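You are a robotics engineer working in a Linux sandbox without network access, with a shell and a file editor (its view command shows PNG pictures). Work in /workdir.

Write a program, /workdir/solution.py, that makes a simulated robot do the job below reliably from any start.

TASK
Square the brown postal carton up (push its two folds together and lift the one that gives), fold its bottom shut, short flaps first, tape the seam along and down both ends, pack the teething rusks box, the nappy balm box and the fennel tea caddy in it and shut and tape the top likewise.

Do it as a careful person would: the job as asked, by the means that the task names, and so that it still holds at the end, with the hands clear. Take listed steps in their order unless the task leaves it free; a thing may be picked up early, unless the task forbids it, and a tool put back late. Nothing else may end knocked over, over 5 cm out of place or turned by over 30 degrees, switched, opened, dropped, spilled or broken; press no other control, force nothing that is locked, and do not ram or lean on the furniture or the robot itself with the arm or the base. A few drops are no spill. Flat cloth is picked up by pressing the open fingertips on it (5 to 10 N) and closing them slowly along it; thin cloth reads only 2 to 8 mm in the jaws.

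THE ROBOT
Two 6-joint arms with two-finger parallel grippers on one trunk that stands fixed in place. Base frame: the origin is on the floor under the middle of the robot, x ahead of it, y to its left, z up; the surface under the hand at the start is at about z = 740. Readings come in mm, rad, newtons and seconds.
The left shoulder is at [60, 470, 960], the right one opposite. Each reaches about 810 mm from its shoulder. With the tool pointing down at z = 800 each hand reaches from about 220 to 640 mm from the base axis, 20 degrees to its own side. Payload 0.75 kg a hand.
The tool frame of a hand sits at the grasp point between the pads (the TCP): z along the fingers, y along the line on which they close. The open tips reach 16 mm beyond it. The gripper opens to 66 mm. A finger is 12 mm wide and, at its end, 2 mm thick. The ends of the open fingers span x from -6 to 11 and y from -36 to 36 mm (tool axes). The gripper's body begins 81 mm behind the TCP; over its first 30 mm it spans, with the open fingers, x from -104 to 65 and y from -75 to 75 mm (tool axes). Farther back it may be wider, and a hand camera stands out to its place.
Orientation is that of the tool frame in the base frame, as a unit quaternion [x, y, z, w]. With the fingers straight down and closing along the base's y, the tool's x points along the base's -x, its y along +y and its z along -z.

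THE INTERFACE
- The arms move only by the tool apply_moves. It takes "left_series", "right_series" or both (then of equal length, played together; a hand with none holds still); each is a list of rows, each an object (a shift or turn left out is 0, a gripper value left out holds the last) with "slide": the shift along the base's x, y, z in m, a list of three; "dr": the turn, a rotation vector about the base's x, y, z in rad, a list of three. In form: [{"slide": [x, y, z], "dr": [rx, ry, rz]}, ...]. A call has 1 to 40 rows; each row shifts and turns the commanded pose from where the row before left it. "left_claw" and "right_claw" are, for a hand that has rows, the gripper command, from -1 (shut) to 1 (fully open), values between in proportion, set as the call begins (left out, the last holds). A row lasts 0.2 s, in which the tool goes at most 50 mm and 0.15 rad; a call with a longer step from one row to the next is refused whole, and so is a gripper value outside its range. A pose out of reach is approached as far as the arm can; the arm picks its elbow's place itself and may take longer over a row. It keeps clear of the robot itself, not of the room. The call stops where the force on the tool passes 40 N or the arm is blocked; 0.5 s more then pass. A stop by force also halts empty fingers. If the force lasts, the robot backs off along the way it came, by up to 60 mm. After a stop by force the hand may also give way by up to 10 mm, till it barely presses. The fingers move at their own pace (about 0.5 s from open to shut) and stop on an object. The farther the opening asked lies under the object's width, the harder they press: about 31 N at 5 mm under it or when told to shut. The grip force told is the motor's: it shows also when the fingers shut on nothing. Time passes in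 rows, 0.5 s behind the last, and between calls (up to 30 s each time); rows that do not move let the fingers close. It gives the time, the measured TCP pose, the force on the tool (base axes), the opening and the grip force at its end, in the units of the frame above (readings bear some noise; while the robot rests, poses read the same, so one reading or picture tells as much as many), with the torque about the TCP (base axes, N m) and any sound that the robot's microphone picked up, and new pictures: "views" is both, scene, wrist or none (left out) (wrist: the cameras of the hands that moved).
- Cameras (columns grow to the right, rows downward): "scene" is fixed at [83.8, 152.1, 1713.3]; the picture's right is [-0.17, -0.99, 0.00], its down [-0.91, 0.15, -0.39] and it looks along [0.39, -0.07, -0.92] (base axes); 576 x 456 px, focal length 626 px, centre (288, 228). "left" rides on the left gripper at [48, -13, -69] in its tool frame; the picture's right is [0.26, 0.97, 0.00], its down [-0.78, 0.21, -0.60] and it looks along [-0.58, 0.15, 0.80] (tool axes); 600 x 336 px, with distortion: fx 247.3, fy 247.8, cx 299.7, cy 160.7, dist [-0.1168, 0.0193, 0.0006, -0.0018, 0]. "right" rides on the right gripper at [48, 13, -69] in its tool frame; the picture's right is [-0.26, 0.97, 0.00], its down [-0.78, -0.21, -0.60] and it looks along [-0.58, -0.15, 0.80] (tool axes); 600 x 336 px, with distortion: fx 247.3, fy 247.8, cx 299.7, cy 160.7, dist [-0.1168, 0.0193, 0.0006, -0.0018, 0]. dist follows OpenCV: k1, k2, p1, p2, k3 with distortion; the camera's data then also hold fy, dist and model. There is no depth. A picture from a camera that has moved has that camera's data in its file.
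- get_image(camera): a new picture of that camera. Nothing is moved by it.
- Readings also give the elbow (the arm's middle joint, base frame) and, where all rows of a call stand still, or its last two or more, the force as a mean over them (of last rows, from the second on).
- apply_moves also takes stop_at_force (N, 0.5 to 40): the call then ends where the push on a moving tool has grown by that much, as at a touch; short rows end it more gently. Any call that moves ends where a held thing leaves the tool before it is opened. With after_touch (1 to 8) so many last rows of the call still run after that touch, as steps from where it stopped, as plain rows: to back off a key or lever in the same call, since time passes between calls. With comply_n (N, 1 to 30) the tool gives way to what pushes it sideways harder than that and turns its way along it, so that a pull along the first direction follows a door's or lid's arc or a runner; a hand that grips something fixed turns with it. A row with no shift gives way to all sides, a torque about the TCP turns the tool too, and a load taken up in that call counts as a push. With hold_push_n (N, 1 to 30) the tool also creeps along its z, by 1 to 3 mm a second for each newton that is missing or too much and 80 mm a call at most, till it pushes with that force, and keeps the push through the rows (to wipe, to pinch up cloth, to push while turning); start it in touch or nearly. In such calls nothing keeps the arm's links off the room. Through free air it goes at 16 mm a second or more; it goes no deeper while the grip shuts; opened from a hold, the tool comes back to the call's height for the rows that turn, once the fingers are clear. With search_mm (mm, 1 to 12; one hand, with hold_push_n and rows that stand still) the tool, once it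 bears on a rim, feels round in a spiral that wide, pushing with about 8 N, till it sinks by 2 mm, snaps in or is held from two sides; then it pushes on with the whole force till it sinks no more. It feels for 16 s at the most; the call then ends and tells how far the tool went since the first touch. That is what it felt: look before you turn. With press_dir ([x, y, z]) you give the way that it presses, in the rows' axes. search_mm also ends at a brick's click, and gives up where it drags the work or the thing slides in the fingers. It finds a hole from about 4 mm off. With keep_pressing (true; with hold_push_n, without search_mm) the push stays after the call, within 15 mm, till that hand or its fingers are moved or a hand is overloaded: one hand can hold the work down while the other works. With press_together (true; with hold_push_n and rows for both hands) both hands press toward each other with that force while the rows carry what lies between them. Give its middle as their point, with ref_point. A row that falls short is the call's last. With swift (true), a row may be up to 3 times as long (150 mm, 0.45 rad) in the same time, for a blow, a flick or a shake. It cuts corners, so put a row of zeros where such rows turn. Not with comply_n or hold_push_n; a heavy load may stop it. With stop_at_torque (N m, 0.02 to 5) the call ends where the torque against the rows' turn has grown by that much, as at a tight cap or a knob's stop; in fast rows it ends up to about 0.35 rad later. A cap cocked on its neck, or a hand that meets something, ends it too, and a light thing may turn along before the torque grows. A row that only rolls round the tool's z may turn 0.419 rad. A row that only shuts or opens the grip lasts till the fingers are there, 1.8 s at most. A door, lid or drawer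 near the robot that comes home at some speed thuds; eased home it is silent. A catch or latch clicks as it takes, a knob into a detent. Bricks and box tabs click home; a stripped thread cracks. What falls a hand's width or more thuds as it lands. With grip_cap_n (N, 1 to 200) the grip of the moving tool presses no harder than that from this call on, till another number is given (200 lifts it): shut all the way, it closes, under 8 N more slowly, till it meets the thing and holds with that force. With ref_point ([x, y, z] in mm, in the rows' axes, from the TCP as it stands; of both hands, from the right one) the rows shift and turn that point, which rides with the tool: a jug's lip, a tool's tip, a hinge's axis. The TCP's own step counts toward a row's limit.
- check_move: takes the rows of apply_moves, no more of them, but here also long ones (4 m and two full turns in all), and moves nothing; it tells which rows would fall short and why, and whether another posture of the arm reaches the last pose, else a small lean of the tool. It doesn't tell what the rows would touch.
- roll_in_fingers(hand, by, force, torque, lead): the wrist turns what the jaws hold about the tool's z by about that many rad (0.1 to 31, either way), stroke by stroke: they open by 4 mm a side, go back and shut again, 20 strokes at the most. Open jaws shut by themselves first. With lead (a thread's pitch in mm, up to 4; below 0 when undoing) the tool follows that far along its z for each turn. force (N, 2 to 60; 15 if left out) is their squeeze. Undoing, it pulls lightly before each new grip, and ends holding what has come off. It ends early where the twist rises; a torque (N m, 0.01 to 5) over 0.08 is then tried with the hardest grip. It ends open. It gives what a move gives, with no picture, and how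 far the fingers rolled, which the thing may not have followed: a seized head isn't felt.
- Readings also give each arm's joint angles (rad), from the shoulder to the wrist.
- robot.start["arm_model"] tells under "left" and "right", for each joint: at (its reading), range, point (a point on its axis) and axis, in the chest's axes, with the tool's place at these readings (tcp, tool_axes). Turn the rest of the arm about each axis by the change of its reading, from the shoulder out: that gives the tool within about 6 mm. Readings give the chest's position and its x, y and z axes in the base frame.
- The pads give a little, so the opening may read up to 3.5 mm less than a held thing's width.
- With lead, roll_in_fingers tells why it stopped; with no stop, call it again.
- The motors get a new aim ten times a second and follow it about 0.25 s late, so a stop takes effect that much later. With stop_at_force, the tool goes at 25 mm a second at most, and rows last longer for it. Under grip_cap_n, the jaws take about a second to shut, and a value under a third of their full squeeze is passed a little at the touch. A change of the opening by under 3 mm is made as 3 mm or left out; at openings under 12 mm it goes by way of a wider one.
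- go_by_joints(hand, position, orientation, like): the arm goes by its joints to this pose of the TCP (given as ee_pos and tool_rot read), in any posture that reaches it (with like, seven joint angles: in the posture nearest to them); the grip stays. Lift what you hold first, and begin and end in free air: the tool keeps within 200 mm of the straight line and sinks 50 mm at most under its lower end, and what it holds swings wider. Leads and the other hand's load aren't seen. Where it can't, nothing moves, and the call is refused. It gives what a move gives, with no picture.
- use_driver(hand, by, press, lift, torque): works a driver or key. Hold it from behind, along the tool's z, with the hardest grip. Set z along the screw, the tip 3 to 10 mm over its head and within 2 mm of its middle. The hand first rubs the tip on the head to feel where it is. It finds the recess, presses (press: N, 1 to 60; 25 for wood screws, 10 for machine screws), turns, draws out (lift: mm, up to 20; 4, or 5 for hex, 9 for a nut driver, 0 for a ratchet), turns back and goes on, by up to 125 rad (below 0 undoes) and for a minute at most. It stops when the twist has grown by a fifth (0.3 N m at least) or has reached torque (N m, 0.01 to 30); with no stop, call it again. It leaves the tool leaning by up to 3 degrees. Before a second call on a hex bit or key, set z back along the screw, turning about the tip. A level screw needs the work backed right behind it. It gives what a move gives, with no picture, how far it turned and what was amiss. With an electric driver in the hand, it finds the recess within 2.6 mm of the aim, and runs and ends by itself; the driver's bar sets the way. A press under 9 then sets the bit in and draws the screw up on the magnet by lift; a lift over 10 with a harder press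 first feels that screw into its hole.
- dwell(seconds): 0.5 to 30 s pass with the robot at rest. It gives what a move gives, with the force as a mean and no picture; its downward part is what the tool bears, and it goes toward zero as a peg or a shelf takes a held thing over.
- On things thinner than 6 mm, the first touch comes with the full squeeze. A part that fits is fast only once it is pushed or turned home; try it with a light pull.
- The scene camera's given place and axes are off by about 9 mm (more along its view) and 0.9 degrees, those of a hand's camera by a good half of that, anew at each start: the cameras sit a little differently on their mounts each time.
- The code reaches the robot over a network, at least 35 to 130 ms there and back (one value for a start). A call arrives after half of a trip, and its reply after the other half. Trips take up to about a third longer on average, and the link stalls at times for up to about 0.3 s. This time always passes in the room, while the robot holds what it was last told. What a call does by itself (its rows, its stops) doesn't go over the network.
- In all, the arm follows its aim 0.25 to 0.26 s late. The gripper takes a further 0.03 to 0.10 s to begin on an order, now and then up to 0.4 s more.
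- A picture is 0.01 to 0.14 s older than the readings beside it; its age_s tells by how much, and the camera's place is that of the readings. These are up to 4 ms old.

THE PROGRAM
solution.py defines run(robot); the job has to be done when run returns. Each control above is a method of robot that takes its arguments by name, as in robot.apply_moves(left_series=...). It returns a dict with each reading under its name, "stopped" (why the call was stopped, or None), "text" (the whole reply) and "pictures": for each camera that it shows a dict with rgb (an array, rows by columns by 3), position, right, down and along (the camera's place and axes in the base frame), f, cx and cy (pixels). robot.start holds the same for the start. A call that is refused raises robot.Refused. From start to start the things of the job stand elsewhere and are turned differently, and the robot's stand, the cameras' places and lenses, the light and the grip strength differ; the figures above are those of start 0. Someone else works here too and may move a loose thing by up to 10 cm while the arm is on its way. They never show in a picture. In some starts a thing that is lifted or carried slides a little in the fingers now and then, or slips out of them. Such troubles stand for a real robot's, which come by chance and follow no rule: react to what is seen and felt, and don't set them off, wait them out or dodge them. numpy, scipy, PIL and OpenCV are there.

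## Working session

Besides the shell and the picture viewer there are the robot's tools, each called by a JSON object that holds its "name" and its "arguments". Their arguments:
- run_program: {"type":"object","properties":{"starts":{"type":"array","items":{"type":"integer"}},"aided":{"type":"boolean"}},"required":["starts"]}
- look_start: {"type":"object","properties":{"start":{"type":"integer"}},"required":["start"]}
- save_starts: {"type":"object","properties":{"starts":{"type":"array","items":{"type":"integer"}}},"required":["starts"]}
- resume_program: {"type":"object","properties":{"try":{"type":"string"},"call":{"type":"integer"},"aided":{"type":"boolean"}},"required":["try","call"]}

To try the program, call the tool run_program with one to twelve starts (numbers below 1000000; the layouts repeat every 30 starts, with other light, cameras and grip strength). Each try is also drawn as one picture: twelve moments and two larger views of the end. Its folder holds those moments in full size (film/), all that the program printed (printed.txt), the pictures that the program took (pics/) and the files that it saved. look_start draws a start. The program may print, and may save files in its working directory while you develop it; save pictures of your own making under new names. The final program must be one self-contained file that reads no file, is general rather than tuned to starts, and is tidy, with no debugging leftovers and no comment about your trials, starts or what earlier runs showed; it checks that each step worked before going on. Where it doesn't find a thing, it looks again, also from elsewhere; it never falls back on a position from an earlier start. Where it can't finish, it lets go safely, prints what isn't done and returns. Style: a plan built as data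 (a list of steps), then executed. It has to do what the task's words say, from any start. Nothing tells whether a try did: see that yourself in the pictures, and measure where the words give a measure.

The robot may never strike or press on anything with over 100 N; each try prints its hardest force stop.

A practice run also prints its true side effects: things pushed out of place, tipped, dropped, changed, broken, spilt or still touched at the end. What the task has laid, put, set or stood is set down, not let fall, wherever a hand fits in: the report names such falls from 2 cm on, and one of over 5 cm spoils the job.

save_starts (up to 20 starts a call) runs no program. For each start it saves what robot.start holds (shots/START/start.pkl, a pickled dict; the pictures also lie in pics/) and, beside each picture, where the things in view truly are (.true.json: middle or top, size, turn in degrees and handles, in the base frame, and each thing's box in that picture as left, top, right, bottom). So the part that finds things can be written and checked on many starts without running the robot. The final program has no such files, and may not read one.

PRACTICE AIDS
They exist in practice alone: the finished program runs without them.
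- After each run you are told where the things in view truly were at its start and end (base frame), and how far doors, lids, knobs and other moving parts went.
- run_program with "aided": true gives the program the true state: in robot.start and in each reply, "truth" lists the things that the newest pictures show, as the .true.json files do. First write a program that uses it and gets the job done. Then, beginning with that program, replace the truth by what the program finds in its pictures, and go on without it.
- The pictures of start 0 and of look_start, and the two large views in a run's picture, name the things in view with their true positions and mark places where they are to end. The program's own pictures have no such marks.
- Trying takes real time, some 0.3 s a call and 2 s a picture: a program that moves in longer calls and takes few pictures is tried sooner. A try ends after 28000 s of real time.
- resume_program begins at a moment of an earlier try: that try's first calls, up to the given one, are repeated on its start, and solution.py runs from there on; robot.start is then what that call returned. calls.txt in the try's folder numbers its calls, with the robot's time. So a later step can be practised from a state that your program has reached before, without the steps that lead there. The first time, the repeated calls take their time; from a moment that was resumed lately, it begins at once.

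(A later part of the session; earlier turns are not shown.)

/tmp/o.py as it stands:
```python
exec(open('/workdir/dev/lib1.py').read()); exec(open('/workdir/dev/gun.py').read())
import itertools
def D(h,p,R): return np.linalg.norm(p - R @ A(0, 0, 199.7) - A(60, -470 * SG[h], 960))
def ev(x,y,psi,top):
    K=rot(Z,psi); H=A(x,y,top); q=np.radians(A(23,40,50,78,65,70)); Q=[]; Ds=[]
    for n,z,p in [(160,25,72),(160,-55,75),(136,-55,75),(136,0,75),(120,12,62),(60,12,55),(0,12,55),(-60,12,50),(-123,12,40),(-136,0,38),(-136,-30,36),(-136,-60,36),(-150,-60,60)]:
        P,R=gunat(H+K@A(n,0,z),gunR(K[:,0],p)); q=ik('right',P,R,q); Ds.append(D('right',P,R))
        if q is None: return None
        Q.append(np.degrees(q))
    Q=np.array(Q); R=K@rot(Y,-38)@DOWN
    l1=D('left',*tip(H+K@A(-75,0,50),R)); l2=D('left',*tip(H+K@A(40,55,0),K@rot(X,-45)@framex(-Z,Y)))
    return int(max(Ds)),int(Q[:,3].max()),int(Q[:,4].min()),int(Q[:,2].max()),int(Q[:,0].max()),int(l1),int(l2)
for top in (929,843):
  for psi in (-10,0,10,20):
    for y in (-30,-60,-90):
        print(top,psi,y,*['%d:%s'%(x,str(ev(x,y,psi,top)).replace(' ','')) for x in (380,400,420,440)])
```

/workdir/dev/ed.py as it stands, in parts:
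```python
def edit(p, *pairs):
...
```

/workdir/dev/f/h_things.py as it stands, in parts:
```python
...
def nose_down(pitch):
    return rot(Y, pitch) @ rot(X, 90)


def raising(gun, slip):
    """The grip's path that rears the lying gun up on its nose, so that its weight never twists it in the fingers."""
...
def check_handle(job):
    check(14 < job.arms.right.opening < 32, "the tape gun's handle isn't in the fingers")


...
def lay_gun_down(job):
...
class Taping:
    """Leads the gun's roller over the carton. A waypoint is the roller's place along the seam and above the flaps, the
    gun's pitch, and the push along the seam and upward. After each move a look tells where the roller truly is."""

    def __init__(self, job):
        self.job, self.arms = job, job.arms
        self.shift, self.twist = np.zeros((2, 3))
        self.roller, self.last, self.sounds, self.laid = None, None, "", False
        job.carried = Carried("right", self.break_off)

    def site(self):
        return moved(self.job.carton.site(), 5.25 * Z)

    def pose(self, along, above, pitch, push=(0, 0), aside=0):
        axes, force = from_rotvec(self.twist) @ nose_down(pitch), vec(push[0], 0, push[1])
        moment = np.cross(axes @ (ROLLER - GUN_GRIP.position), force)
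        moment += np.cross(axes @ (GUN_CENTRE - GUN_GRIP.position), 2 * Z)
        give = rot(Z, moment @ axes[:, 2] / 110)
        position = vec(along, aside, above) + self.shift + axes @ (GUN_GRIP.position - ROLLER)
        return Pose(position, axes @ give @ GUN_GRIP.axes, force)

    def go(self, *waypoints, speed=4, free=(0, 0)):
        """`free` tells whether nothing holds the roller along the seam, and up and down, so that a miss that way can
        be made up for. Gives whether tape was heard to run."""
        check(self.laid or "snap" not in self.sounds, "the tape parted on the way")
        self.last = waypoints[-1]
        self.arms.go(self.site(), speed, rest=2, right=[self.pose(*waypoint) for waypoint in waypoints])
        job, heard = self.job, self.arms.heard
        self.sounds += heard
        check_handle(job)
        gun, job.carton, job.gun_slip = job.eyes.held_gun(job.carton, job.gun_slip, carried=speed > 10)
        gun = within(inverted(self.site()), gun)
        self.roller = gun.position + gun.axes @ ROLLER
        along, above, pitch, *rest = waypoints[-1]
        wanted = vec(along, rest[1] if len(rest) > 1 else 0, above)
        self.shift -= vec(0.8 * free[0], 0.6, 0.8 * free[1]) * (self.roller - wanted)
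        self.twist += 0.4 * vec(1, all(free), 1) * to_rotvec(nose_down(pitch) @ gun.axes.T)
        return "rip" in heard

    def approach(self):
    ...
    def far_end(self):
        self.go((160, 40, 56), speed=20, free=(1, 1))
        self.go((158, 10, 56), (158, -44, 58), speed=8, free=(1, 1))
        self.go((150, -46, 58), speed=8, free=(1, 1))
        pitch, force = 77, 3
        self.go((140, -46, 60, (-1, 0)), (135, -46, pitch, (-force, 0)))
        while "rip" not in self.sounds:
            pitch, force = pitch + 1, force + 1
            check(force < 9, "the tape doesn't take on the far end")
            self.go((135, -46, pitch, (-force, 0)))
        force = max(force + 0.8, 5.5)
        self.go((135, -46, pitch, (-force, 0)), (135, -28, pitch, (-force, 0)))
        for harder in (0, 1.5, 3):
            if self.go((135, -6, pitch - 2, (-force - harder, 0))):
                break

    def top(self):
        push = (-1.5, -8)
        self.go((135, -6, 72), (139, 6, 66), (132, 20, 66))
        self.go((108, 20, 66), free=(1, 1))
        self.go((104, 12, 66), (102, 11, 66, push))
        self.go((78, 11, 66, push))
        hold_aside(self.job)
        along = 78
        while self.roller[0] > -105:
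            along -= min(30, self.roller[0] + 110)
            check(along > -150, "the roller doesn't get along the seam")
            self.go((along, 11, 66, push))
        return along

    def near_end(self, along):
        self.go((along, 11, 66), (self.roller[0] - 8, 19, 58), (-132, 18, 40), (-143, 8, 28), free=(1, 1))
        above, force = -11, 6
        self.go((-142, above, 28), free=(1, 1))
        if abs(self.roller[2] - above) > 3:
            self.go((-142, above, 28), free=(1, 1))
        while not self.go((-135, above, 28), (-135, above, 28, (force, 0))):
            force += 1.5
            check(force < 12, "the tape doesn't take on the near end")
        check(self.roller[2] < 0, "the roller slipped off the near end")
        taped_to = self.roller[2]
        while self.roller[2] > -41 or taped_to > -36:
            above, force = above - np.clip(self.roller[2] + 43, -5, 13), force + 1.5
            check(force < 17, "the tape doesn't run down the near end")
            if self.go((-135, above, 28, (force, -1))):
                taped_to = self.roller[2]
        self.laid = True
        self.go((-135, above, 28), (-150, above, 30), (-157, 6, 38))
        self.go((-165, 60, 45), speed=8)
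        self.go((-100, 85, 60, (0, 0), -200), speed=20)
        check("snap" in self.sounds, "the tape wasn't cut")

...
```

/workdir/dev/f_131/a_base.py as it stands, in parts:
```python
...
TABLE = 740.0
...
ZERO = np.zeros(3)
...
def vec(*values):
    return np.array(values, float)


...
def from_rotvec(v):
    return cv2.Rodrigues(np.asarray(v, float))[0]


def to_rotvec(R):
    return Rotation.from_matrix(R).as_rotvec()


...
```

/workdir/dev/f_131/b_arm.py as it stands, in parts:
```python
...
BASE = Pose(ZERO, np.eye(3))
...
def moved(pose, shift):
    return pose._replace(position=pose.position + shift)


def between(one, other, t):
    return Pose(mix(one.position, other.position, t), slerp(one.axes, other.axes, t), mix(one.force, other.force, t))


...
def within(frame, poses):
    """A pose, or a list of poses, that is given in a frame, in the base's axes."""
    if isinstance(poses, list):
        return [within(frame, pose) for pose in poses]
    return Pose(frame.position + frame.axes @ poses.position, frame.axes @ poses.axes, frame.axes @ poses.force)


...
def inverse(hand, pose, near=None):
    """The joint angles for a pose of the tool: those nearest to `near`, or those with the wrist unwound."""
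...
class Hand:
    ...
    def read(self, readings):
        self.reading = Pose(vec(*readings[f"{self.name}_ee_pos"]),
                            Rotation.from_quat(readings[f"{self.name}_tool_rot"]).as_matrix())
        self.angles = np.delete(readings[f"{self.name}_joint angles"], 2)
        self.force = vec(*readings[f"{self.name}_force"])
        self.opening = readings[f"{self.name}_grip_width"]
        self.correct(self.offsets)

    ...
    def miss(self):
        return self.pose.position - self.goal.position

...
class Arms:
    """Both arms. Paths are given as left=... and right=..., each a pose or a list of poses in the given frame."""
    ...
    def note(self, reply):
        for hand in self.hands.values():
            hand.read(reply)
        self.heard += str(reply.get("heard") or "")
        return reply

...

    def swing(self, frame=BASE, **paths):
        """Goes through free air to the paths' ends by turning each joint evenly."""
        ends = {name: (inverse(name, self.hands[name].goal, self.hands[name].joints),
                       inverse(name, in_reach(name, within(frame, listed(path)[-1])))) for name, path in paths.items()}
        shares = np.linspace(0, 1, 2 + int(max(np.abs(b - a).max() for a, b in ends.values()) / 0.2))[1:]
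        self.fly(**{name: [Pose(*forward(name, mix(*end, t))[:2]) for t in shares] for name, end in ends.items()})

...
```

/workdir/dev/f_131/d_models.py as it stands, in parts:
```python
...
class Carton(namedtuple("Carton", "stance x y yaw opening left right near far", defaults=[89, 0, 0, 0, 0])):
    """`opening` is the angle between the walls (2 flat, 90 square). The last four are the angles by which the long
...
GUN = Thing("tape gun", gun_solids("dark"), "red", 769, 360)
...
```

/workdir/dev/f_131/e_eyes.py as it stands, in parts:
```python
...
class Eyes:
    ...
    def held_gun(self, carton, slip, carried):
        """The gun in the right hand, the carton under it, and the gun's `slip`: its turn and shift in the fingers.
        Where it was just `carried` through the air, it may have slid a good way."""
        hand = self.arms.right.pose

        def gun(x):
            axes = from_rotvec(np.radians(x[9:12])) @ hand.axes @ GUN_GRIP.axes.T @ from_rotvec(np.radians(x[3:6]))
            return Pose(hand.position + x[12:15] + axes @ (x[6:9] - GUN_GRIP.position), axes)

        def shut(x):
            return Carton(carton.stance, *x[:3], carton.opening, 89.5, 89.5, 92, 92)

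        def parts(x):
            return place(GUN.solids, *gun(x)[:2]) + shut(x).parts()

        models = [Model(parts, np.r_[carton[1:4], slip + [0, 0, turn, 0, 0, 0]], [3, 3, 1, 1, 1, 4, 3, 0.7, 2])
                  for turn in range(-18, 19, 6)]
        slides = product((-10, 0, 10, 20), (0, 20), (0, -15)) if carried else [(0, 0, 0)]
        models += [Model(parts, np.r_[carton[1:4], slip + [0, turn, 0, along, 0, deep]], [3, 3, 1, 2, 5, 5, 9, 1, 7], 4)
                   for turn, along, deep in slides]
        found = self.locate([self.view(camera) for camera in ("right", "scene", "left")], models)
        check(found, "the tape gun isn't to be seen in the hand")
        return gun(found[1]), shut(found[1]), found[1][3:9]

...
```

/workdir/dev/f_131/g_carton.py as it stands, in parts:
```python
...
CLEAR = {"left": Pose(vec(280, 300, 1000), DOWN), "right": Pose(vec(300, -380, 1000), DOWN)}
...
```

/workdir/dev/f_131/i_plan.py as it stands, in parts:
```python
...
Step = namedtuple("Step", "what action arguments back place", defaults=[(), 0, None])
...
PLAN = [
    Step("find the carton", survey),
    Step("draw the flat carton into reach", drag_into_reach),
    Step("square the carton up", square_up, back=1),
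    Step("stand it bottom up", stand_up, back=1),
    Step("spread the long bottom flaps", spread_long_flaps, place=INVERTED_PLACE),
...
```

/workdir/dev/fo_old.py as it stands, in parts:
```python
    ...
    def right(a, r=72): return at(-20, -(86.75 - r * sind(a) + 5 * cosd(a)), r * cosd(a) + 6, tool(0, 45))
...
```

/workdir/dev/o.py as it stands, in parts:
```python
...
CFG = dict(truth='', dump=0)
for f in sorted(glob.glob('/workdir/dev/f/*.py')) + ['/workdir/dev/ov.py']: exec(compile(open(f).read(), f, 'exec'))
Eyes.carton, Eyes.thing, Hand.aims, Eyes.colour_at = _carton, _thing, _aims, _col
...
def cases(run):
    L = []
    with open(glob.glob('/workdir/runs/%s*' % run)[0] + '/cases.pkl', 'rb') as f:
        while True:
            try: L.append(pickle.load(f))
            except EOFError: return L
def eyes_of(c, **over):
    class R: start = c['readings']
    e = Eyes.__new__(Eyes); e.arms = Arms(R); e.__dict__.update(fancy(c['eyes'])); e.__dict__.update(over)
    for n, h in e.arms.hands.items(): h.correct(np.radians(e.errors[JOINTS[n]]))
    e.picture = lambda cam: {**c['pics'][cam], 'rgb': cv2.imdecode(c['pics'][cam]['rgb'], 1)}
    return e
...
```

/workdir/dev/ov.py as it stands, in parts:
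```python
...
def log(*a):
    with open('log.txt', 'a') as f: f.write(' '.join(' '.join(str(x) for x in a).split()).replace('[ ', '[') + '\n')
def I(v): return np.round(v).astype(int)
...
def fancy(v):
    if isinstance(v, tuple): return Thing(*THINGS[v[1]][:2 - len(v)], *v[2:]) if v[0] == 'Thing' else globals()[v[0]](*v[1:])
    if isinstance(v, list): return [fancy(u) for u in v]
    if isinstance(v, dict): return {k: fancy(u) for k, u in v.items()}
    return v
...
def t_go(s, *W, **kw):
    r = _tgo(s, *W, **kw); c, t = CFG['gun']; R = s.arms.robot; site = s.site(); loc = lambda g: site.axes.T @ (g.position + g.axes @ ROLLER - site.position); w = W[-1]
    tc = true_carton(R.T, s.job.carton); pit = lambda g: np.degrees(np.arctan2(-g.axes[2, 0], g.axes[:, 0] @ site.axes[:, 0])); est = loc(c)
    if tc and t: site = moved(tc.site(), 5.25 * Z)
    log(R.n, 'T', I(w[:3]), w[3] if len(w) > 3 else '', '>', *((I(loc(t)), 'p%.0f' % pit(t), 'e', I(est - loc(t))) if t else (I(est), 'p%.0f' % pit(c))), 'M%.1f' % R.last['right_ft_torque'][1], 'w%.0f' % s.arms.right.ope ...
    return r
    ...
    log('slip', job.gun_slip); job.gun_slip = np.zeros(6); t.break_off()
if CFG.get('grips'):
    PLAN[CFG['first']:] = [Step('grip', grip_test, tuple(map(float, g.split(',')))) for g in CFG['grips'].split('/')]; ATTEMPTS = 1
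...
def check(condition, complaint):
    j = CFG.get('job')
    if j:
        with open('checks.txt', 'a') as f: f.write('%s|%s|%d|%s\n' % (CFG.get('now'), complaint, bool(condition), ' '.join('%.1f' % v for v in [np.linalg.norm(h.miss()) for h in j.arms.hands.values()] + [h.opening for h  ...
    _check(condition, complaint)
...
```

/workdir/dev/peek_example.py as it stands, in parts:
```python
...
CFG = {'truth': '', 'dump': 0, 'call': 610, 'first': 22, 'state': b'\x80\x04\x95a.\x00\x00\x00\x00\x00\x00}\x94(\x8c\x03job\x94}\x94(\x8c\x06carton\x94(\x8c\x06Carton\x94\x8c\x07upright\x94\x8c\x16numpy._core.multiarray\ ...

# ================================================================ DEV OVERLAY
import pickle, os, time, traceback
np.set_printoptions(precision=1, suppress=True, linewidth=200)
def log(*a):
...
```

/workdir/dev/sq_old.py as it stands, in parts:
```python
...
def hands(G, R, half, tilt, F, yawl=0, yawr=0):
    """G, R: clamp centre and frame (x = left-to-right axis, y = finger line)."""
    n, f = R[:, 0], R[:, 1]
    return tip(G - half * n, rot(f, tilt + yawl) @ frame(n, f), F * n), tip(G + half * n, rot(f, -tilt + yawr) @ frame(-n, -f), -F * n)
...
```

View /workdir/v57.png

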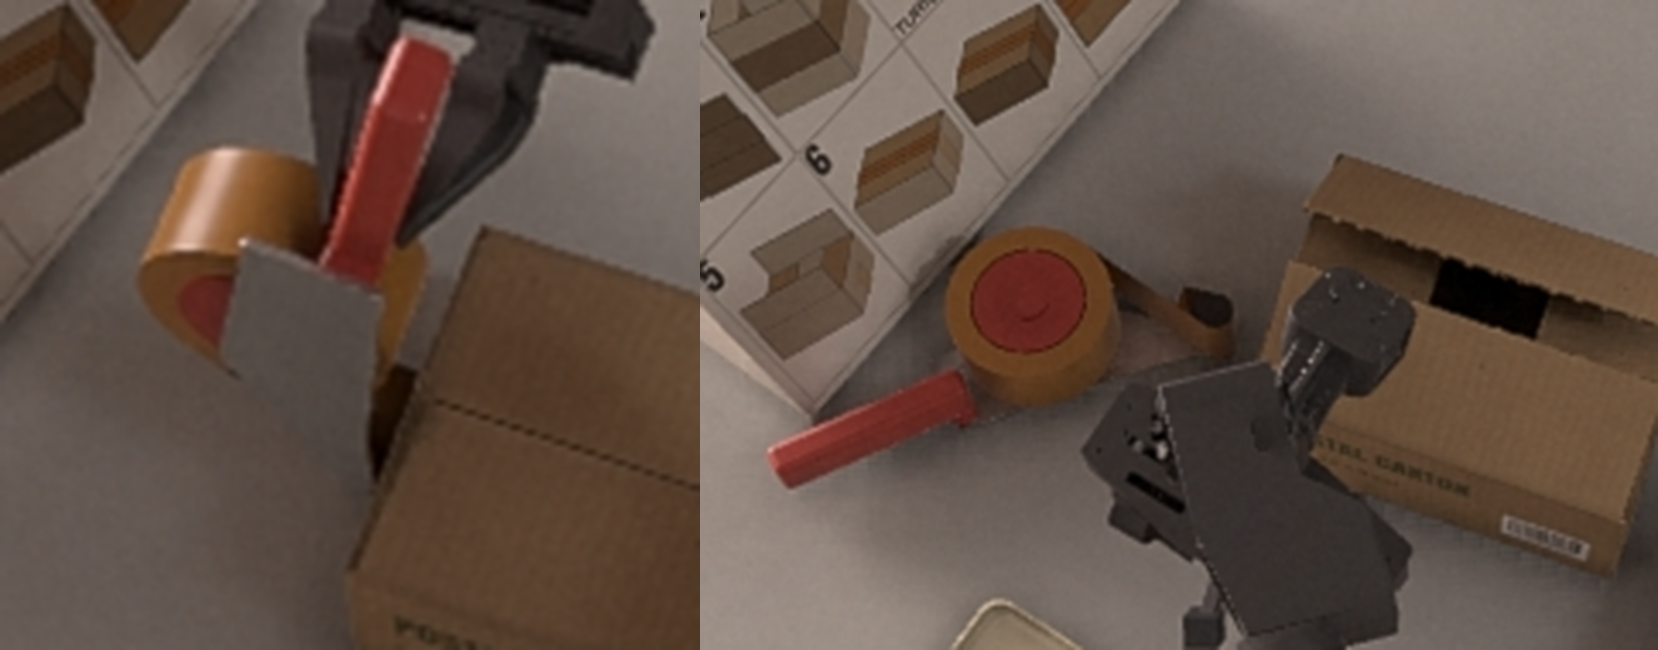

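```bash
cd /workdir && python3 - <<'E'
exec(open('dev/ed.py').read())
edit('h_things.py',
'''    gun's pitch, and the push along the seam and upward. After each move a look tells where the roller truly is."""
''','''    gun's pitch, the push along the seam and upward, its place to the left, and a further twist of the hand against the
    handle. After each move a look tells where the roller truly is."""
''',
'''        self.shift, self.twist = np.zeros((2, 3))
''','''        self.shift, self.skew, self.twist = ZERO, ZERO, 0
''',
'''    def pose(self, along, above, pitch, push=(0, 0), aside=0):
        axes, force = from_rotvec(self.twist) @''','''    def pose(self, along, above, pitch, push=(0, 0), aside=0, twist=0):
        axes, force = from_rotvec(self.skew) @''',
'''axes[:, 2] / 110)''','''axes[:, 2] / 110 + twist)''',
'''        self.shift -= vec(0.8 * free[0], 0.6, 0.8 * free[1]) * (self.roller - wanted)
        self.twist += 0.4 * vec(1, all(free), 1) * to_rotvec(nose_down(pitch) @ gun.axes.T)
        return "rip" in heard
''','''        self.shift = self.shift - vec(0.8 * free[0], 0.6, 0.8 * free[1]) * (self.roller - wanted)
        self.skew = self.skew + 0.4 * vec(1, all(free), 1) * to_rotvec(nose_down(pitch) @ gun.axes.T)
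        return "rip" in heard

    def on_wall(self, end, above, pitch, force, down=0):
        """The waypoint that presses the roller on the far (1) or the near (-1) end wall."""
        return 135 * end, above, pitch, (-force * end, -down), 0, -self.twist * end

    def twist_more(self, end):
        """The handle pries weak fingers apart, and they bear the push that the tape needs only at a greater angle."""
        self.twist += 2.5
        check(self.twist < 21, f"the tape doesn't take on the {end} end")
''',
('''        pitch, force = 77, 3
''','''    def top(self):'''),
'''        self.go((140, -46, 60, (-1, 0)), self.on_wall(1, -46, 77, 3))
        while "rip" not in self.sounds:
            self.twist_more("far")
            self.go(self.on_wall(1, -46, 77, 3.5))
        self.go(self.on_wall(1, -46, 77, 5.5), self.on_wall(1, -28, 77, 5.5))
        for force in (5.5, 7, 8.5):
            if self.go(self.on_wall(1, -6, 75, force)):
                break

''',
'''        while not self.go((-135, above, 28), (-135, above, 28, (force, 0))):
            force += 1.5
            check(force < 12, "the tape doesn't take on the near end")
''','''        while not self.go((-135, above, 28), self.on_wall(-1, above, 28, force)):
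            force += 0.5
            self.twist_more("near")
''',
'''self.go((-135, above, 28, (force, -1))):''','''self.go(self.on_wall(-1, above, 28, force, 1)):''',
'''check(14 < job.arms.right.opening < 32,''','''check(14 < job.arms.right.opening < 34,''')
edit('e_eyes.py','for turn in range(-18, 19, 6)]','for turn in range(-24, 25, 6)]')
edit('b_arm.py',
'''    def swing(self, frame=BASE, **paths):
        """Goes through free air to the paths' ends by turning each joint evenly."""
''','''    def unwind(self, hand):
        """Turns a wrist back that has turned over on a way close by its straight posture."""
        if hand.angles[4] < 0 and abs(hand.angles[3]) > np.pi / 2:
            self.note(self.robot.go_by_joints(hand=hand.name, position=hand.aim.position.tolist(),
                                              orientation=Rotation.from_matrix(hand.aim.axes).as_quat().tolist(),
                                              like=np.insert(inverse(hand.name, hand.aim), 2, 0).tolist()))

    def swing(self, frame=BASE, **paths):
        """Goes through free air to the paths' ends by turning each joint evenly."""
        for name in paths:
            self.unwind(self.hands[name])
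''')
edit('/workdir/dev/ov.py',"""'w%.0f' % s.arms.right.opening,""","""'w%.0f' % s.arms.right.opening, 'tw%.0f/%.0f' % (s.twist, s.job.gun_slip[2]),""",
'''if CFG.get('grips'):''','''_unw = Arms.unwind
def a_unw(a, h):
    q = h.angles.copy(); n = a.robot.n; _unw(a, h)
    if a.robot.n != n: log(n, 'UNWIND', h.name, I(np.degrees(q)), I(np.degrees(h.angles)), h.pose.position - h.goal.position)
Arms.unwind = a_unw
def flip_test(job, x, y, yaw, turn):
    arms = job.arms; arms.swing(right=CLEAR['right']); gun = job.gun_place = GUN._replace(x=x, y=y, yaw=yaw, level=860)
    global TABLE
    TABLE += 90
    try:
        path = raising(gun, np.zeros(6)); arms.swing(right=path[0]); arms.go(speed=12, turn=0.06, right=path[1:])
        job.gun_slip = vec(0, turn, 0, 0, 0, 0); lay_gun_down(job)
    finally: TABLE -= 90
    log('FLIP', x, y, yaw, turn, I(np.degrees(arms.right.angles)))
    arms.swing(right=CLEAR['right']); log('AFTER', I(np.degrees(arms.right.angles)), arms.right.miss())
if CFG.get('flips'):
    PLAN[CFG['until'] + 1:] = [Step('flip', flip_test, tuple(map(float, g.split(',')))) for g in CFG['flips'].split('/')]; CFG['until'] = 99
if CFG.get('grips'):''')
E
grep -h "!! joints" runs/12[38]*/log.txt runs/132*/log.txt | awk '{print $3, $11}' | sed 's/[][]//g' | awk '{k=$1" q5"($2<0?"neg":"pos"); c[k]++} END{for(k in c) print k, c[k]}'; sed -i 's/level=860/level=859/' dev/ov.py; dev/B from=134:24 dump=0 until=26 flips=400,-400,10,22/390,-420,20,25/410,-380,0,25
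```

```text
right q5pos 53
resume /workdir/runs/134_start57 call 490
```

{"name": "resume_program", "arguments": {"try": "runs/134_start57", "call": 490, "aided": true}}

```text
start 57: the program ran to its end; ended at 1849 s after 568 calls; force stops 3, the hardest at 51 N; side effects: parcel left is still touched; picture: runs/137_start57/film.png
truly, at the start (base frame, mm): brown postal carton middle [410.0, 45.0, 742.0], turned -90.0 degrees; teething rusks box middle [520.0, 290.0, 779.0], turned -90.0 degrees; brown postal carton inside top [365.0, 45.0, 828.0], turned -90.0 degrees; nappy balm box middle [345.0, 290.0, 761.0], turned -86.0 degrees; fennel tea caddy middle [433.0, 290.0, 780.0], turned -90.0 degrees; brown postal carton front bottom flap middle [316.0, 45.0, 742.0], turned to 0.0 degrees (shut 90.0, open 0.0); brown postal carton left bottom flap middle [320.0, 80.0, 749.0], turned to 0.0 degrees (shut 90.0, open 0.0); brown postal carton left wall middle [410.0, 80.0, 749.0], turned to 2.0 degrees (shut 90.0, open 0.0); brown postal carton back bottom flap middle [316.0, -125.0, 752.0], turned to 0.0 degrees (shut 90.0, open 0.0); brown postal carton back wall middle [410.0, -125.0, 752.0], turned to 178.0 degrees (shut 90.0, open 0.0); brown postal carton front top flap middle [504.0, 45.0, 742.0], turned to 0.0 degrees (shut 90.0, open 0.0); brown postal carton left top flap middle [500.0, 80.0, 749.0], turned to 0.0 degrees (shut 90.0, open 0.0); brown postal carton back top flap middle [504.0, -125.0, 752.0], turned to 0.0 degrees (shut 90.0, open 0.0); cream goods tray middle [435.0, 290.0, 747.0], turned -90.0 degrees; red tape gun middle [435.0, -385.0, 769.0], turned 10.0 degrees
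truly, at the end (base frame, mm): brown postal carton middle [298.0, -20.0, 792.0], turned -2.0 degrees; brown postal carton back top flap middle [299.0, -151.0, 844.0], turned to 89.4 degrees (shut 90.0, open 0.0); brown postal carton right top flap middle [376.0, -111.0, 835.0], turned to 95.3 degrees (shut 90.0, open 0.0); brown postal carton back wall middle [298.0, -194.0, 792.0], turned to 92.1 degrees (shut 90.0, open 0.0); red tape gun middle [437.0, -378.0, 769.0], turned 20.0 degrees; brown postal carton front top flap middle [296.0, -63.0, 843.0], turned to 89.7 degrees (shut 90.0, open 0.0); brown postal carton left top flap middle [219.0, -103.0, 839.0], turned to 89.7 degrees (shut 90.0, open 0.0); brown postal carton right wall middle [419.0, -111.0, 792.0], turned to 87.9 degrees (shut 90.0, open 0.0); cream goods tray middle [435.0, 290.0, 747.0], turned -90.0 degrees; brown postal carton left wall middle [176.0, -103.0, 792.0], turned to 87.9 degrees (shut 90.0, open 0.0)
truly, parts that move: brown postal carton front bottom flap turns from 90 (shut) to 0 (open) degrees: 0 at the start, 0 to 90.5 on the way, 90 at the end; brown postal carton left bottom flap turns from 90 (shut) to 0 (open) degrees: 0 at the start, 0 to 96.2 on the way, 89.8 at the end; brown postal carton left wall turns from 90 (shut) to 0 (open) degrees: 2 at the start, 2 to 88.1 on the way, 87.9 at the end; brown postal carton back bottom flap turns from 90 (shut) to 0 (open) degrees: 0 at the start, 0 to 90.4 on the way, 89.9 at the end; brown postal carton back wall turns from 90 (shut) to 0 (open) degrees: 178 at the start, 91.9 to 178 on the way, 92.1 at the end; brown postal carton front top flap turns from 90 (shut) to 0 (open) degrees: 0 at the start, -48.5 to 90.3 on the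 way, 89.7 at the end; brown postal carton left top flap turns from 90 (shut) to 0 (open) degrees: 0 at the start, 0 to 90 on the way, 89.7 at the end; brown postal carton back top flap turns from 90 (shut) to 0 (open) degrees: 0 at the start, -49.6 to 90.4 on the way, 89.4 at the end
Trying to tape the top: the tape gun isn't to be seen in the hand.
Trying to tape the top: the tape doesn't take on the far end.
Trying to tape the top: the roller doesn't get along the seam.
Trying to tape the top: the roller doesn't get along the seam.
Not done: tape the top; put the tape gun back; make sure of the top's tape; flip; flip; flip
```

```bash
cd /workdir; grep -E "FLIP|AFTER|UNW|COLOUR| T \[-?1[34]|STOP|HEARD|TROUB|LOST|FAIL|^slip" runs/137_start57/log.txt | cut -c1-130
```

```text
523 T [135 -46 77] (-3, 0) > [135 6 -47] p77 e [-2 -2 1] M-0.5 w22 tw0/3 D537
527 T [135 -46 77] (-3.5, 0) > [136 6 -47] p77 e [-3 -4 1] M-0.6 w24 tw2/7 D541
531 T [135 -46 77] (-3.5, 0) > [133 7 -47] p78 e [1 -5 0] M-0.5 w24 tw5/9 D546
535 T [135 -46 77] (-3.5, 0) > [132 4 -49] p78 e [1 -4 0] M-0.6 w24 tw8/12 D546
539 T [135 -46 77] (-3.5, 0) > [135 5 -49] p78 e [-1 -5 1] M-0.6 w25 tw10/14 D549 rip
543 T [135 -28 77] (-5.5, 0) > [133 6 -34] p77 e [1 -5 -1] M-0.8 w27 tw10/19 D552 rip
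547 T [135 -6 75] (-5.5, 0) > [136 8 -12] p75 e [-1 -5 -1] M-0.5 w27 tw10/19 D548 rip
551 T [132 20 66] > [139 8 13] p66 e [0 -7 3] M0.3 w22 tw10/0 D502
599 T [-143 8 28] > [-137 -3 8] p28 e [0 0 1] M0.3 w22 tw10/-0 D150
603 T [-142 -11 28] > [-142 2 -11] p28 e [0 1 3] M0.3 w22 tw10/-0 D145
607 T [-142 -11 28] > [-143 0 -15] p28 e [1 1 3] M0.3 w22 tw10/-0 D141
611 T [-135 -11 28] (6, 0) > [-136 -4 -25] p32 e [2 -3 6] M1.0 w27 tw10/-18 D140 rip
TROUBLE the tape gun isn't to be seen in the hand
619 HEARD snap
620 STOP stopped in row 20 (right hand): the force on the tool passed its limit at 40 N (the readin
707 T [135 -46 77] (-3, 0) > [135 7 -46] p83 e [-25 -3 1] M-0.1 w22 tw0/0 D537
711 T [135 -46 77] (-3.5, 0) > [134 7 -45] p87 e [-36 -3 0] M-0.1 w22 tw2/0 D541
715 T [135 -46 77] (-3.5, 0) > [134 6 -43] p89 e [-45 -2 1] M-0.2 w22 tw5/0 D542
719 T [135 -46 77] (-3.5, 0) > [134 5 -43] p92 e [-53 -3 0] M-0.1 w22 tw8/0 D541
723 T [135 -46 77] (-3.5, 0) > [134 5 -41] p94 e [-60 -4 0] M-0.2 w22 tw10/0 D541
727 T [135 -46 77] (-3.5, 0) > [134 3 -39] p96 e [-69 -2 0] M-0.2 w22 tw12/0 D541
731 T [135 -46 77] (-3.5, 0) > [136 2 -38] p98 e [-78 -2 1] M-0.3 w22 tw15/0 D540
735 T [135 -46 77] (-3.5, 0) > [135 3 -34] p101 e [-84 -1 1] M-0.2 w22 tw18/0 D540
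739 T [135 -46 77] (-3.5, 0) > [134 2 -31] p102 e [-88 -2 1] M-0.4 w22 tw20/-0 D540
TROUBLE the tape doesn't take on the far end
805 T [135 -46 77] (-3, 0) > [133 21 -47] p80 e [-3 -5 1] M-0.5 w22 tw0/2 D426
809 T [135 -46 77] (-3.5, 0) > [134 13 -47] p80 e [-2 -4 0] M-0.6 w23 tw2/5 D403
813 T [135 -46 77] (-3.5, 0) > [136 -1 -48] p78 e [-3 -2 1] M-0.6 w24 tw5/9 D384
817 T [135 -46 77] (-3.5, 0) > [135 -5 -49] p78 e [-1 -2 1] M-0.6 w24 tw8/11 D386
821 T [135 -46 77] (-3.5, 0) > [134 -3 -50] p79 e [0 -1 1] M-0.7 w25 tw10/13 D389
825 T [135 -46 77] (-3.5, 0) > [135 -1 -50] p79 e [-1 -2 1] M-0.7 w26 tw12/15 D393 rip
829 T [135 -28 77] (-5.5, 0) > [135 3 -35] p78 e [-1 -2 1] M-0.8 w28 tw12/21 D400 rip
833 T [135 -6 75] (-5.5, 0) > [136 3 -12] p76 e [-2 -3 1] M-0.7 w28 tw12/21 D398 rip
837 T [132 20 66] > [141 9 8] p66 e [-2 -8 4] M0.3 w22 tw12/0 D361
881 T [-132 11 66] (-1.5, -8) > [-71 4 11] p56 e [-1 -4 4] M-0.6 w25 tw12/14 D231
TROUBLE the roller doesn't get along the seam
886 STOP stopped in row 36 (right hand): the force on the tool passed its limit at 42 N (the readin
948 T [135 -46 77] (-3, 0) > [135 3 -48] p78 e [-3 0 2] M-0.5 w22 tw0/3 D380
952 T [135 -46 77] (-3.5, 0) > [134 4 -47] p78 e [-1 0 1] M-0.5 w23 tw2/6 D385
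956 T [135 -46 77] (-3.5, 0) > [134 3 -49] p78 e [-1 -1 2] M-0.6 w24 tw5/9 D390
960 T [135 -46 77] (-3.5, 0) > [133 2 -51] p79 e [0 -1 2] M-0.6 w24 tw8/11 D391
964 T [135 -46 77] (-3.5, 0) > [134 1 -51] p79 e [-1 -1 2] M-0.6 w25 tw10/13 D394
968 T [135 -46 77] (-3.5, 0) > [134 3 -51] p79 e [0 -3 2] M-0.6 w26 tw12/15 D395 rip
972 T [135 -28 77] (-5.5, 0) > [135 3 -36] p78 e [-1 -2 2] M-0.8 w28 tw12/21 D400 rip
976 T [135 -6 75] (-5.5, 0) > [135 5 -13] p76 e [-2 -4 2] M-0.8 w28 tw12/21 D399 rip
980 T [132 20 66] > [142 12 7] p66 e [-2 -11 4] M0.3 w22 tw12/0 D363
1024 T [-132 11 66] (-1.5, -8) > [-74 2 11] p56 e [0 -3 5] M-0.6 w26 tw12/15 D234
TROUBLE the roller doesn't get along the seam
1028 HEARD snap
1029 STOP stopped in row 28 (right hand): the force on the tool passed its limit at 51 N (the readin
```

```bash
cd /workdir && sed -n '/^611 T/,/^711 T/p' runs/137_start57/log.txt | grep -v '!!' | cut -c1-150; awk '$1>=660 && $1<=704 && $2=="l"' runs/137_start57/moves.txt | cut -c1-90; ls runs/137_start57/pics | grep png | sort -n | sed -n '70,100p' | tr '\n' ' '
```

```text
611 T [-135 -11 28] (6, 0) > [-136 -4 -25] p32 e [2 -3 6] M1.0 w27 tw10/-18 D140 rip
TROUBLE the tape gun isn't to be seen in the hand
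619 HEARD snap
620 STOP stopped in row 20 (right hand): the force on the tool passed its limit at 40 N (the readin
631 tape gun [449 -391 12] err [-4.6 0.4 0.1] roll 0 0 (0, 769.0, 769.0)
637 carton 3 upright [389 -68 13 88 90 90 90 96] err [-6.2 0.6 -0.4] [0 -1 0 2 -4] 3.5s
640 carton 3 upright [389 -68 13 88 90 90 90 96] err [-5.9 1.1 -0.4] [0 -1 0 2 -4] 2.9s
643 carton 3 upright [389 -68 13 88 90 90 90 96] err [-5.8 1.5 -0.4] [0 -1 0 2 -4] 2.8s
646 carton 3 upright [389 -68 13 88 90 90 90 96] err [-5.6 1.6 -0.4] [0 -1 0 2 -4] 2.7s
649 carton 3 upright [389 -68 13 88 90 90 90 96] err [-5.4 1.8 -0.4] [0 -1 0 2 -4] 2.7s
===== 24 tape_seam call 649 t1168
652 tape gun [449 -391 12] err [-3.2 1.1 0.2]
655 tape gun [449 -391 12] err [-2.6 -0.5 -0. ]
657 tape gun [449 -391 12] err [-4. -0.8 0.1]
659 tape gun [449 -391 12] err [-4.1 -0.4 0.1]
666 T [160 50 56] (0, 0) > [160 -86 48] p56 e [0 -2 2] M0.2 w22 tw0/-0 D485
673 tape gun [443 -384 10] err [-4.2 1.2 -0.2] roll 0 0 (0, 769.0, 769.0)
677 tape gun [443 -384 10] err [-3.9 1.2 -0.2]
680 tape gun [443 -384 10] err [-3.4 0.4 -0.4]
682 tape gun [443 -384 10] err [-4.7 0.1 -0.3]
684 tape gun [443 -384 10] err [-4.8 0.6 -0.2]
691 T [160 50 56] (0, 0) > [160 -100 53] p56 e [-1 -3 2] M0.2 w22 tw0/-0 D486
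695 T [160 40 56] > [164 10 39] p56 e [-3 -4 1] M0.2 w22 tw0/-1 D497
699 T [158 -44 58] > [156 4 -49] p59 e [-2 -1 1] M0.2 w22 tw0/-1 D483
703 T [150 -46 58] > [156 1 -45] p58 e [-3 -1 0] M0.3 w22 tw0/-1 D477
707 T [135 -46 77] (-3, 0) > [135 7 -46] p83 e [-25 -3 1] M-0.1 w22 tw0/0 D537
711 T [135 -46 77] (-3.5, 0) > [134 7 -45] p87 e [-36 -3 0] M-0.1 w22 tw2/0 D541
644_scene.png 645_left.png 648_right.png 649_scene.png 650_left.png 652_right.png 653_scene.png 654_left.png 656_right.png 657_scene.png 658_left.png 660_right.png 661_scene.png 662_left.png 664_right.png 665_scene.png 666_left.png 682_right.png 683_right.png 686_scene.png 687_left.png 688_right.png 689_scene.png 690_left.png 691_right.png 692_scene.png 693_left.png 694_right.png 695_scene.png 696_left.png 697_right.png 
```

```bash
cd /workdir/runs/137_start57 && python3 - <<'E'
from PIL import Image
W=Image.new('RGB',(1500,760))
for i,n in enumerate((660,664)):
    W.paste(Image.open(f'pics/{n}_right.png').resize((500,280)),(0,i*380)); W.paste(Image.open(f'pics/{n+1}_scene.png').resize((480,380)),(510,i*380)); W.paste(Image.open(f'pics/{n+2}_left.png').resize((500,280)),(1000,i*380))
W.save('/workdir/v57.png')
E
grep -E "^(60[4-9]|61[0-9]|62[0-2]) r" moves.txt; cat /workdir/dev/o.py | head -40 | cut -c1-200
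```

```text
604 r [95 -119 950] e[0.3 1.3 1.6] 1.1 F[-1 0 4] w21.8
608 r [109 -119 953] e[6.1 0.7 3.1] 4.0 F[-4 0 4] w27.2
612 r [111 -116 939] e[10.2 1.5 2.7] 4.9 F[-7 -6 4] w27.5
618 r [131 -192 944] e[-60.2 111.6 -157.7] 34.1 F[3 6 -15] w27.5
619 r [360 -309 873] e[-65.8 111.2 -154.5] 36.9 F[-6 0 6] w21.8
621 r [393 -410 759] e[3.8 0.5 3.7] 1.1 F[2 -2 3] w19.7
622 r [393 -410 759] e[3.7 0.5 3.5] 1.1 F[1 1 3] w52.7
# offline replay of recorded looks
import glob, sys, os
CFG = dict(truth='', dump=0)
for f in sorted(glob.glob('/workdir/dev/f/*.py')) + ['/workdir/dev/ov.py']: exec(compile(open(f).read(), f, 'exec'))
Eyes.carton, Eyes.thing, Hand.aims, Eyes.colour_at = _carton, _thing, _aims, _col
if _held: Eyes.held_gun = _held
def cases(run):
    L = []
    with open(glob.glob('/workdir/runs/%s*' % run)[0] + '/cases.pkl', 'rb') as f:
        while True:
            try: L.append(pickle.load(f))
            except EOFError: return L
def eyes_of(c, **over):
    class R: start = c['readings']
    e = Eyes.__new__(Eyes); e.arms = Arms(R); e.__dict__.update(fancy(c['eyes'])); e.__dict__.update(over)
    for n, h in e.arms.hands.items(): h.correct(np.radians(e.errors[JOINTS[n]]))
    e.picture = lambda cam: {**c['pics'][cam], 'rgb': cv2.imdecode(c['pics'][cam]['rgb'], 1)}
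    return e
def draw(view, parts, err=None, sc=1., crop=None, text='', more=None):
    im = cv2.resize(view.rgb[..., ::-1], None, fx=sc, fy=sc, interpolation=cv2.INTER_CUBIC if sc > 1 else cv2.INTER_AREA); px = np.zeros((0, 2))
    for P, colr in ((more, (0, 0, 255)), (parts, None)):
        if not P: continue
        ends, share, n, col = outline(view, P, err, 3)
        px = (view.project(points_on(P, ends, share), err) + .5) * sc - .5
        for p, e in zip(px, col): cv2.circle(im, tuple(np.round(p * 16).astype(int).tolist()), 8, colr or ((0, 255, 0) if e else (255, 255, 0)), -1, cv2.LINE_AA, 4)
    if crop:
        c = np.clip((px.max(0) + px.min(0)) / 2 if len(px) else 0 * view.size, vec(*crop) / 2, vec(*im.shape[1::-1]) - vec(*crop) / 2).astype(int); im = im[c[1] - crop[1] // 2:c[1] + crop[1] // 2, c[0
    cv2.putText(im, str(text), (3, 12), 0, .45, (0, 255, 255), 1); return im
def sheet(ims, cols, name='a'):
    H = max(i.shape[0] for i in ims); W = max(i.shape[1] for i in ims); S = np.zeros((H * ((len(ims) + cols - 1) // cols), W * cols, 3), np.uint8)
    for k, i in enumerate(ims): S[k // cols * H:k // cols * H + i.shape[0], k % cols * W:k % cols * W + i.shape[1]] = i
    cv2.imwrite('/workdir/pics/%s.png' % name, S)
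```

View /workdir/v57.png

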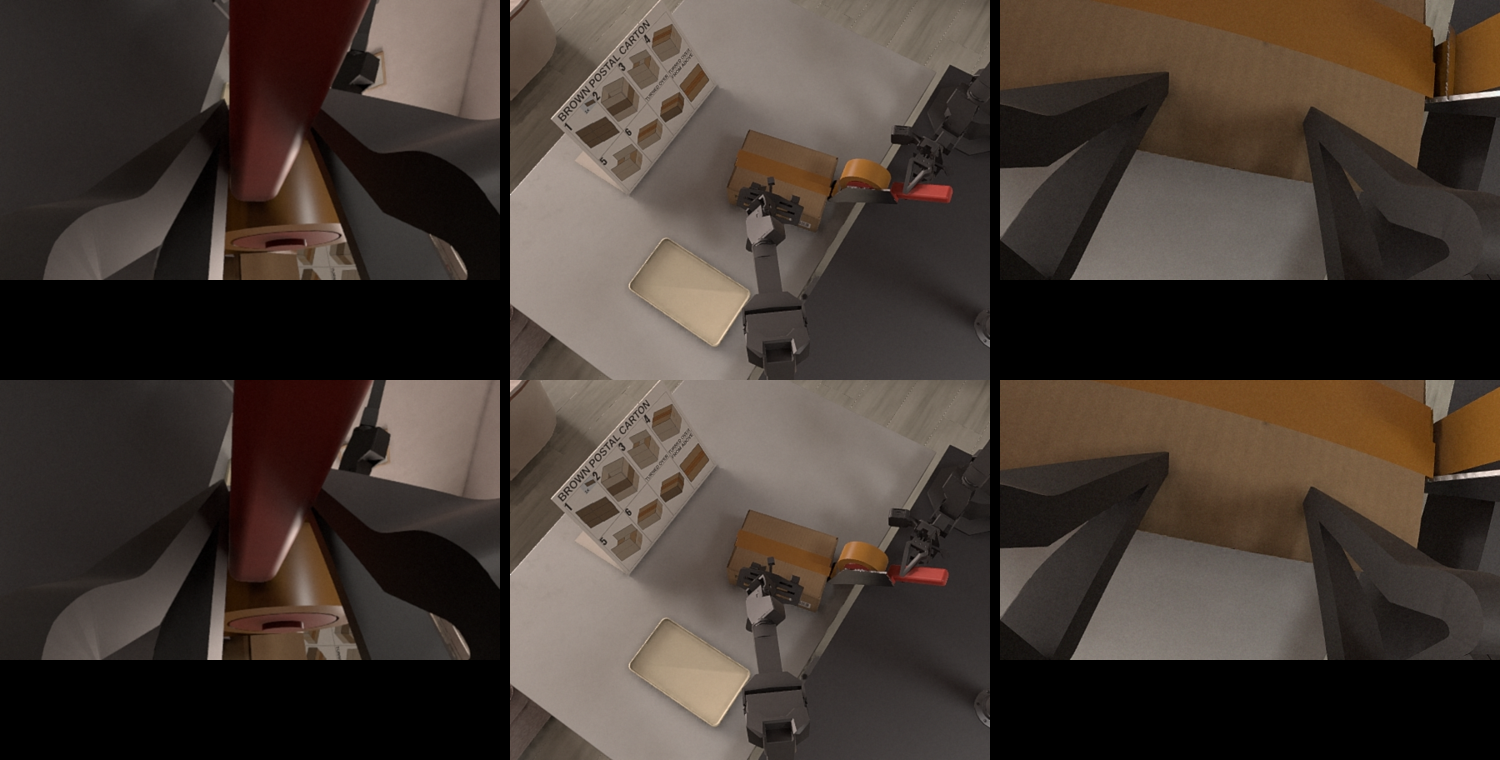

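```bash
cd /workdir && grep -E "^(62[4-9]|63[0-2]) r" runs/134_start57/moves.txt; cat > dev/t10b.py <<'E'
exec(open('/workdir/dev/o.py').read())
_fit=fit; last=[]
def fit(views,*a,**k):
    r=_fit(views,*a,**k)
    if len(views)==3: last.append(r.found)
    return r
for run in sys.argv[1:]:
    C=[c for c in cases(run) if c['kind']=='held']
    out=[]
    for c in C:
        if c['readings']['right_ee_pos'][0]>150 or c['readings']['right_grip_width']<23.5: continue
        e=eyes_of(c); a=fancy(c['args'])
        try: r=e.held_gun(*a)
        except Trouble: pass
        out.append('w%.0f:%s'%(c['readings']['right_grip_width'],I(last[-1]*100)))
    print(run,' '.join(out))
E
cd /tmp && time python3 /workdir/dev/t10b.py 134_start57 132_start195 132_start197; cat > /workdir/dev/t11.py <<'E'
exec(open('/workdir/dev/o.py').read())
class T: shift=skew=ZERO
for st,yaw in (('upright',13),('inverted',11)):
  site=moved(Carton(st,388,-68,yaw).site(),5.25*Z)
  for name,way in (('normal',[(-150,-43,30),(-157,6,38),(-165,60,45),(-100,85,60,(0,0),-200)]),('old',[(-160,-24,28),(-160,80,47),(-160,85,60,(0,0),-200)]),('new',[(-160,-24,28),(-160,80,48),(-160,85,56,(0,0),-200)]),('new2',[(-160,-24,28),(-160,80,48),(-100,85,60,(0,0),-200)])):
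    P=[within(site,Taping.pose(T,*w)) for w in way]; q=inverse('right',P[0]); q[3]%=2*np.pi; o=[]
    for a,b in zip(P,P[1:]):
        for t in np.linspace(0,1,41)[1:]:
            q=inverse('right',between(a,b,t),q); o.append(np.degrees(q))
    o=np.array(o); print(st,name,'q4',I(o[9::10,3]),'q5',I(o[9::10,4]))
E
python3 /workdir/dev/t11.py
```

```text
624 r [115 -114 955] e[21.9 3.6 15.6] 4.5 F[-3 -2 -6] w26.2
630 r [197 -299 1109] e[4.7 0.9 13. ] 3.3 F[-3 4 -7] w23.5
631 r [428 -420 1040] e[5. 0.4 11.8] 3.5 F[-1 0 -1] w23.5
632 r [392 -412 765] e[5.3 -0.8 9.6] 3.0 F[0 0 2] w21.8
134_start57 w25:[73 95 58] w26:[79 95 51] w26:[69 96 57] w27:[57 97 54] w27:[66 94 44] w28:[61 93 43] w28:[69 92 62] w27:[65 95 49] w24:[77 95 53] w24:[72 98 48] w26:[60 96 49] w26:[51 96 47]
132_start195 w24:[76 89 64] w25:[79 90 59] w25:[83 90 72] w26:[84 92 71] w26:[66 88 68] w26:[70 93 70] w25:[68 93 58] w26:[73 94 52] w27:[69 95 72] w27:[72 96 77] w26:[71 93 76] w26:[71 94 78]
132_start197 w24:[83 88 66] w25:[82 86 61] w26:[82 88 64] w26:[82 88 80] w27:[84 89 80] w27:[79 85 77] w26:[72 89 82] w25:[82 87 61] w26:[90 86 52] w26:[91 88 51] w27:[88 92 58] w24:[82 85 62] w24:[81 87 55]
upright normal q4 [155 152 149 144 140 134 128 121 100  88  80  75] q5 [72 66 59 54 49 45 41 39 55 73 87 98]
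upright old q4 [154 142 127 111  96  86  79  73] q5 [ 60  48  41  39  53  72  90 104]
upright new q4 [154 141 126 110  96  87  80  73] q5 [ 60  48  41  39  53  72  91 105]
upright new2 q4 [154 141 126 110  95  87  80  75] q5 [60 48 41 39 56 73 88 98]
inverted normal q4 [153 148 141 133 124 115 105  96  85  82  80  79] q5 [ 42  37  33  30  28  27  26  27  47  69  87 100]
inverted old q4 [149 127 104  86  81  80  80  79] q5 [ 32  26  26  30  47  68  89 106]
inverted new q4 [148 126 103  86  81  80  80  79] q5 [ 32  27  27  31  46  67  89 108]
inverted new2 q4 [148 126 103  86  82  81  80  79] q5 [ 32  27  27  31  50  70  87 100]
real	1m16.948s
user	2m26.053s
sys	0m0.381s
```

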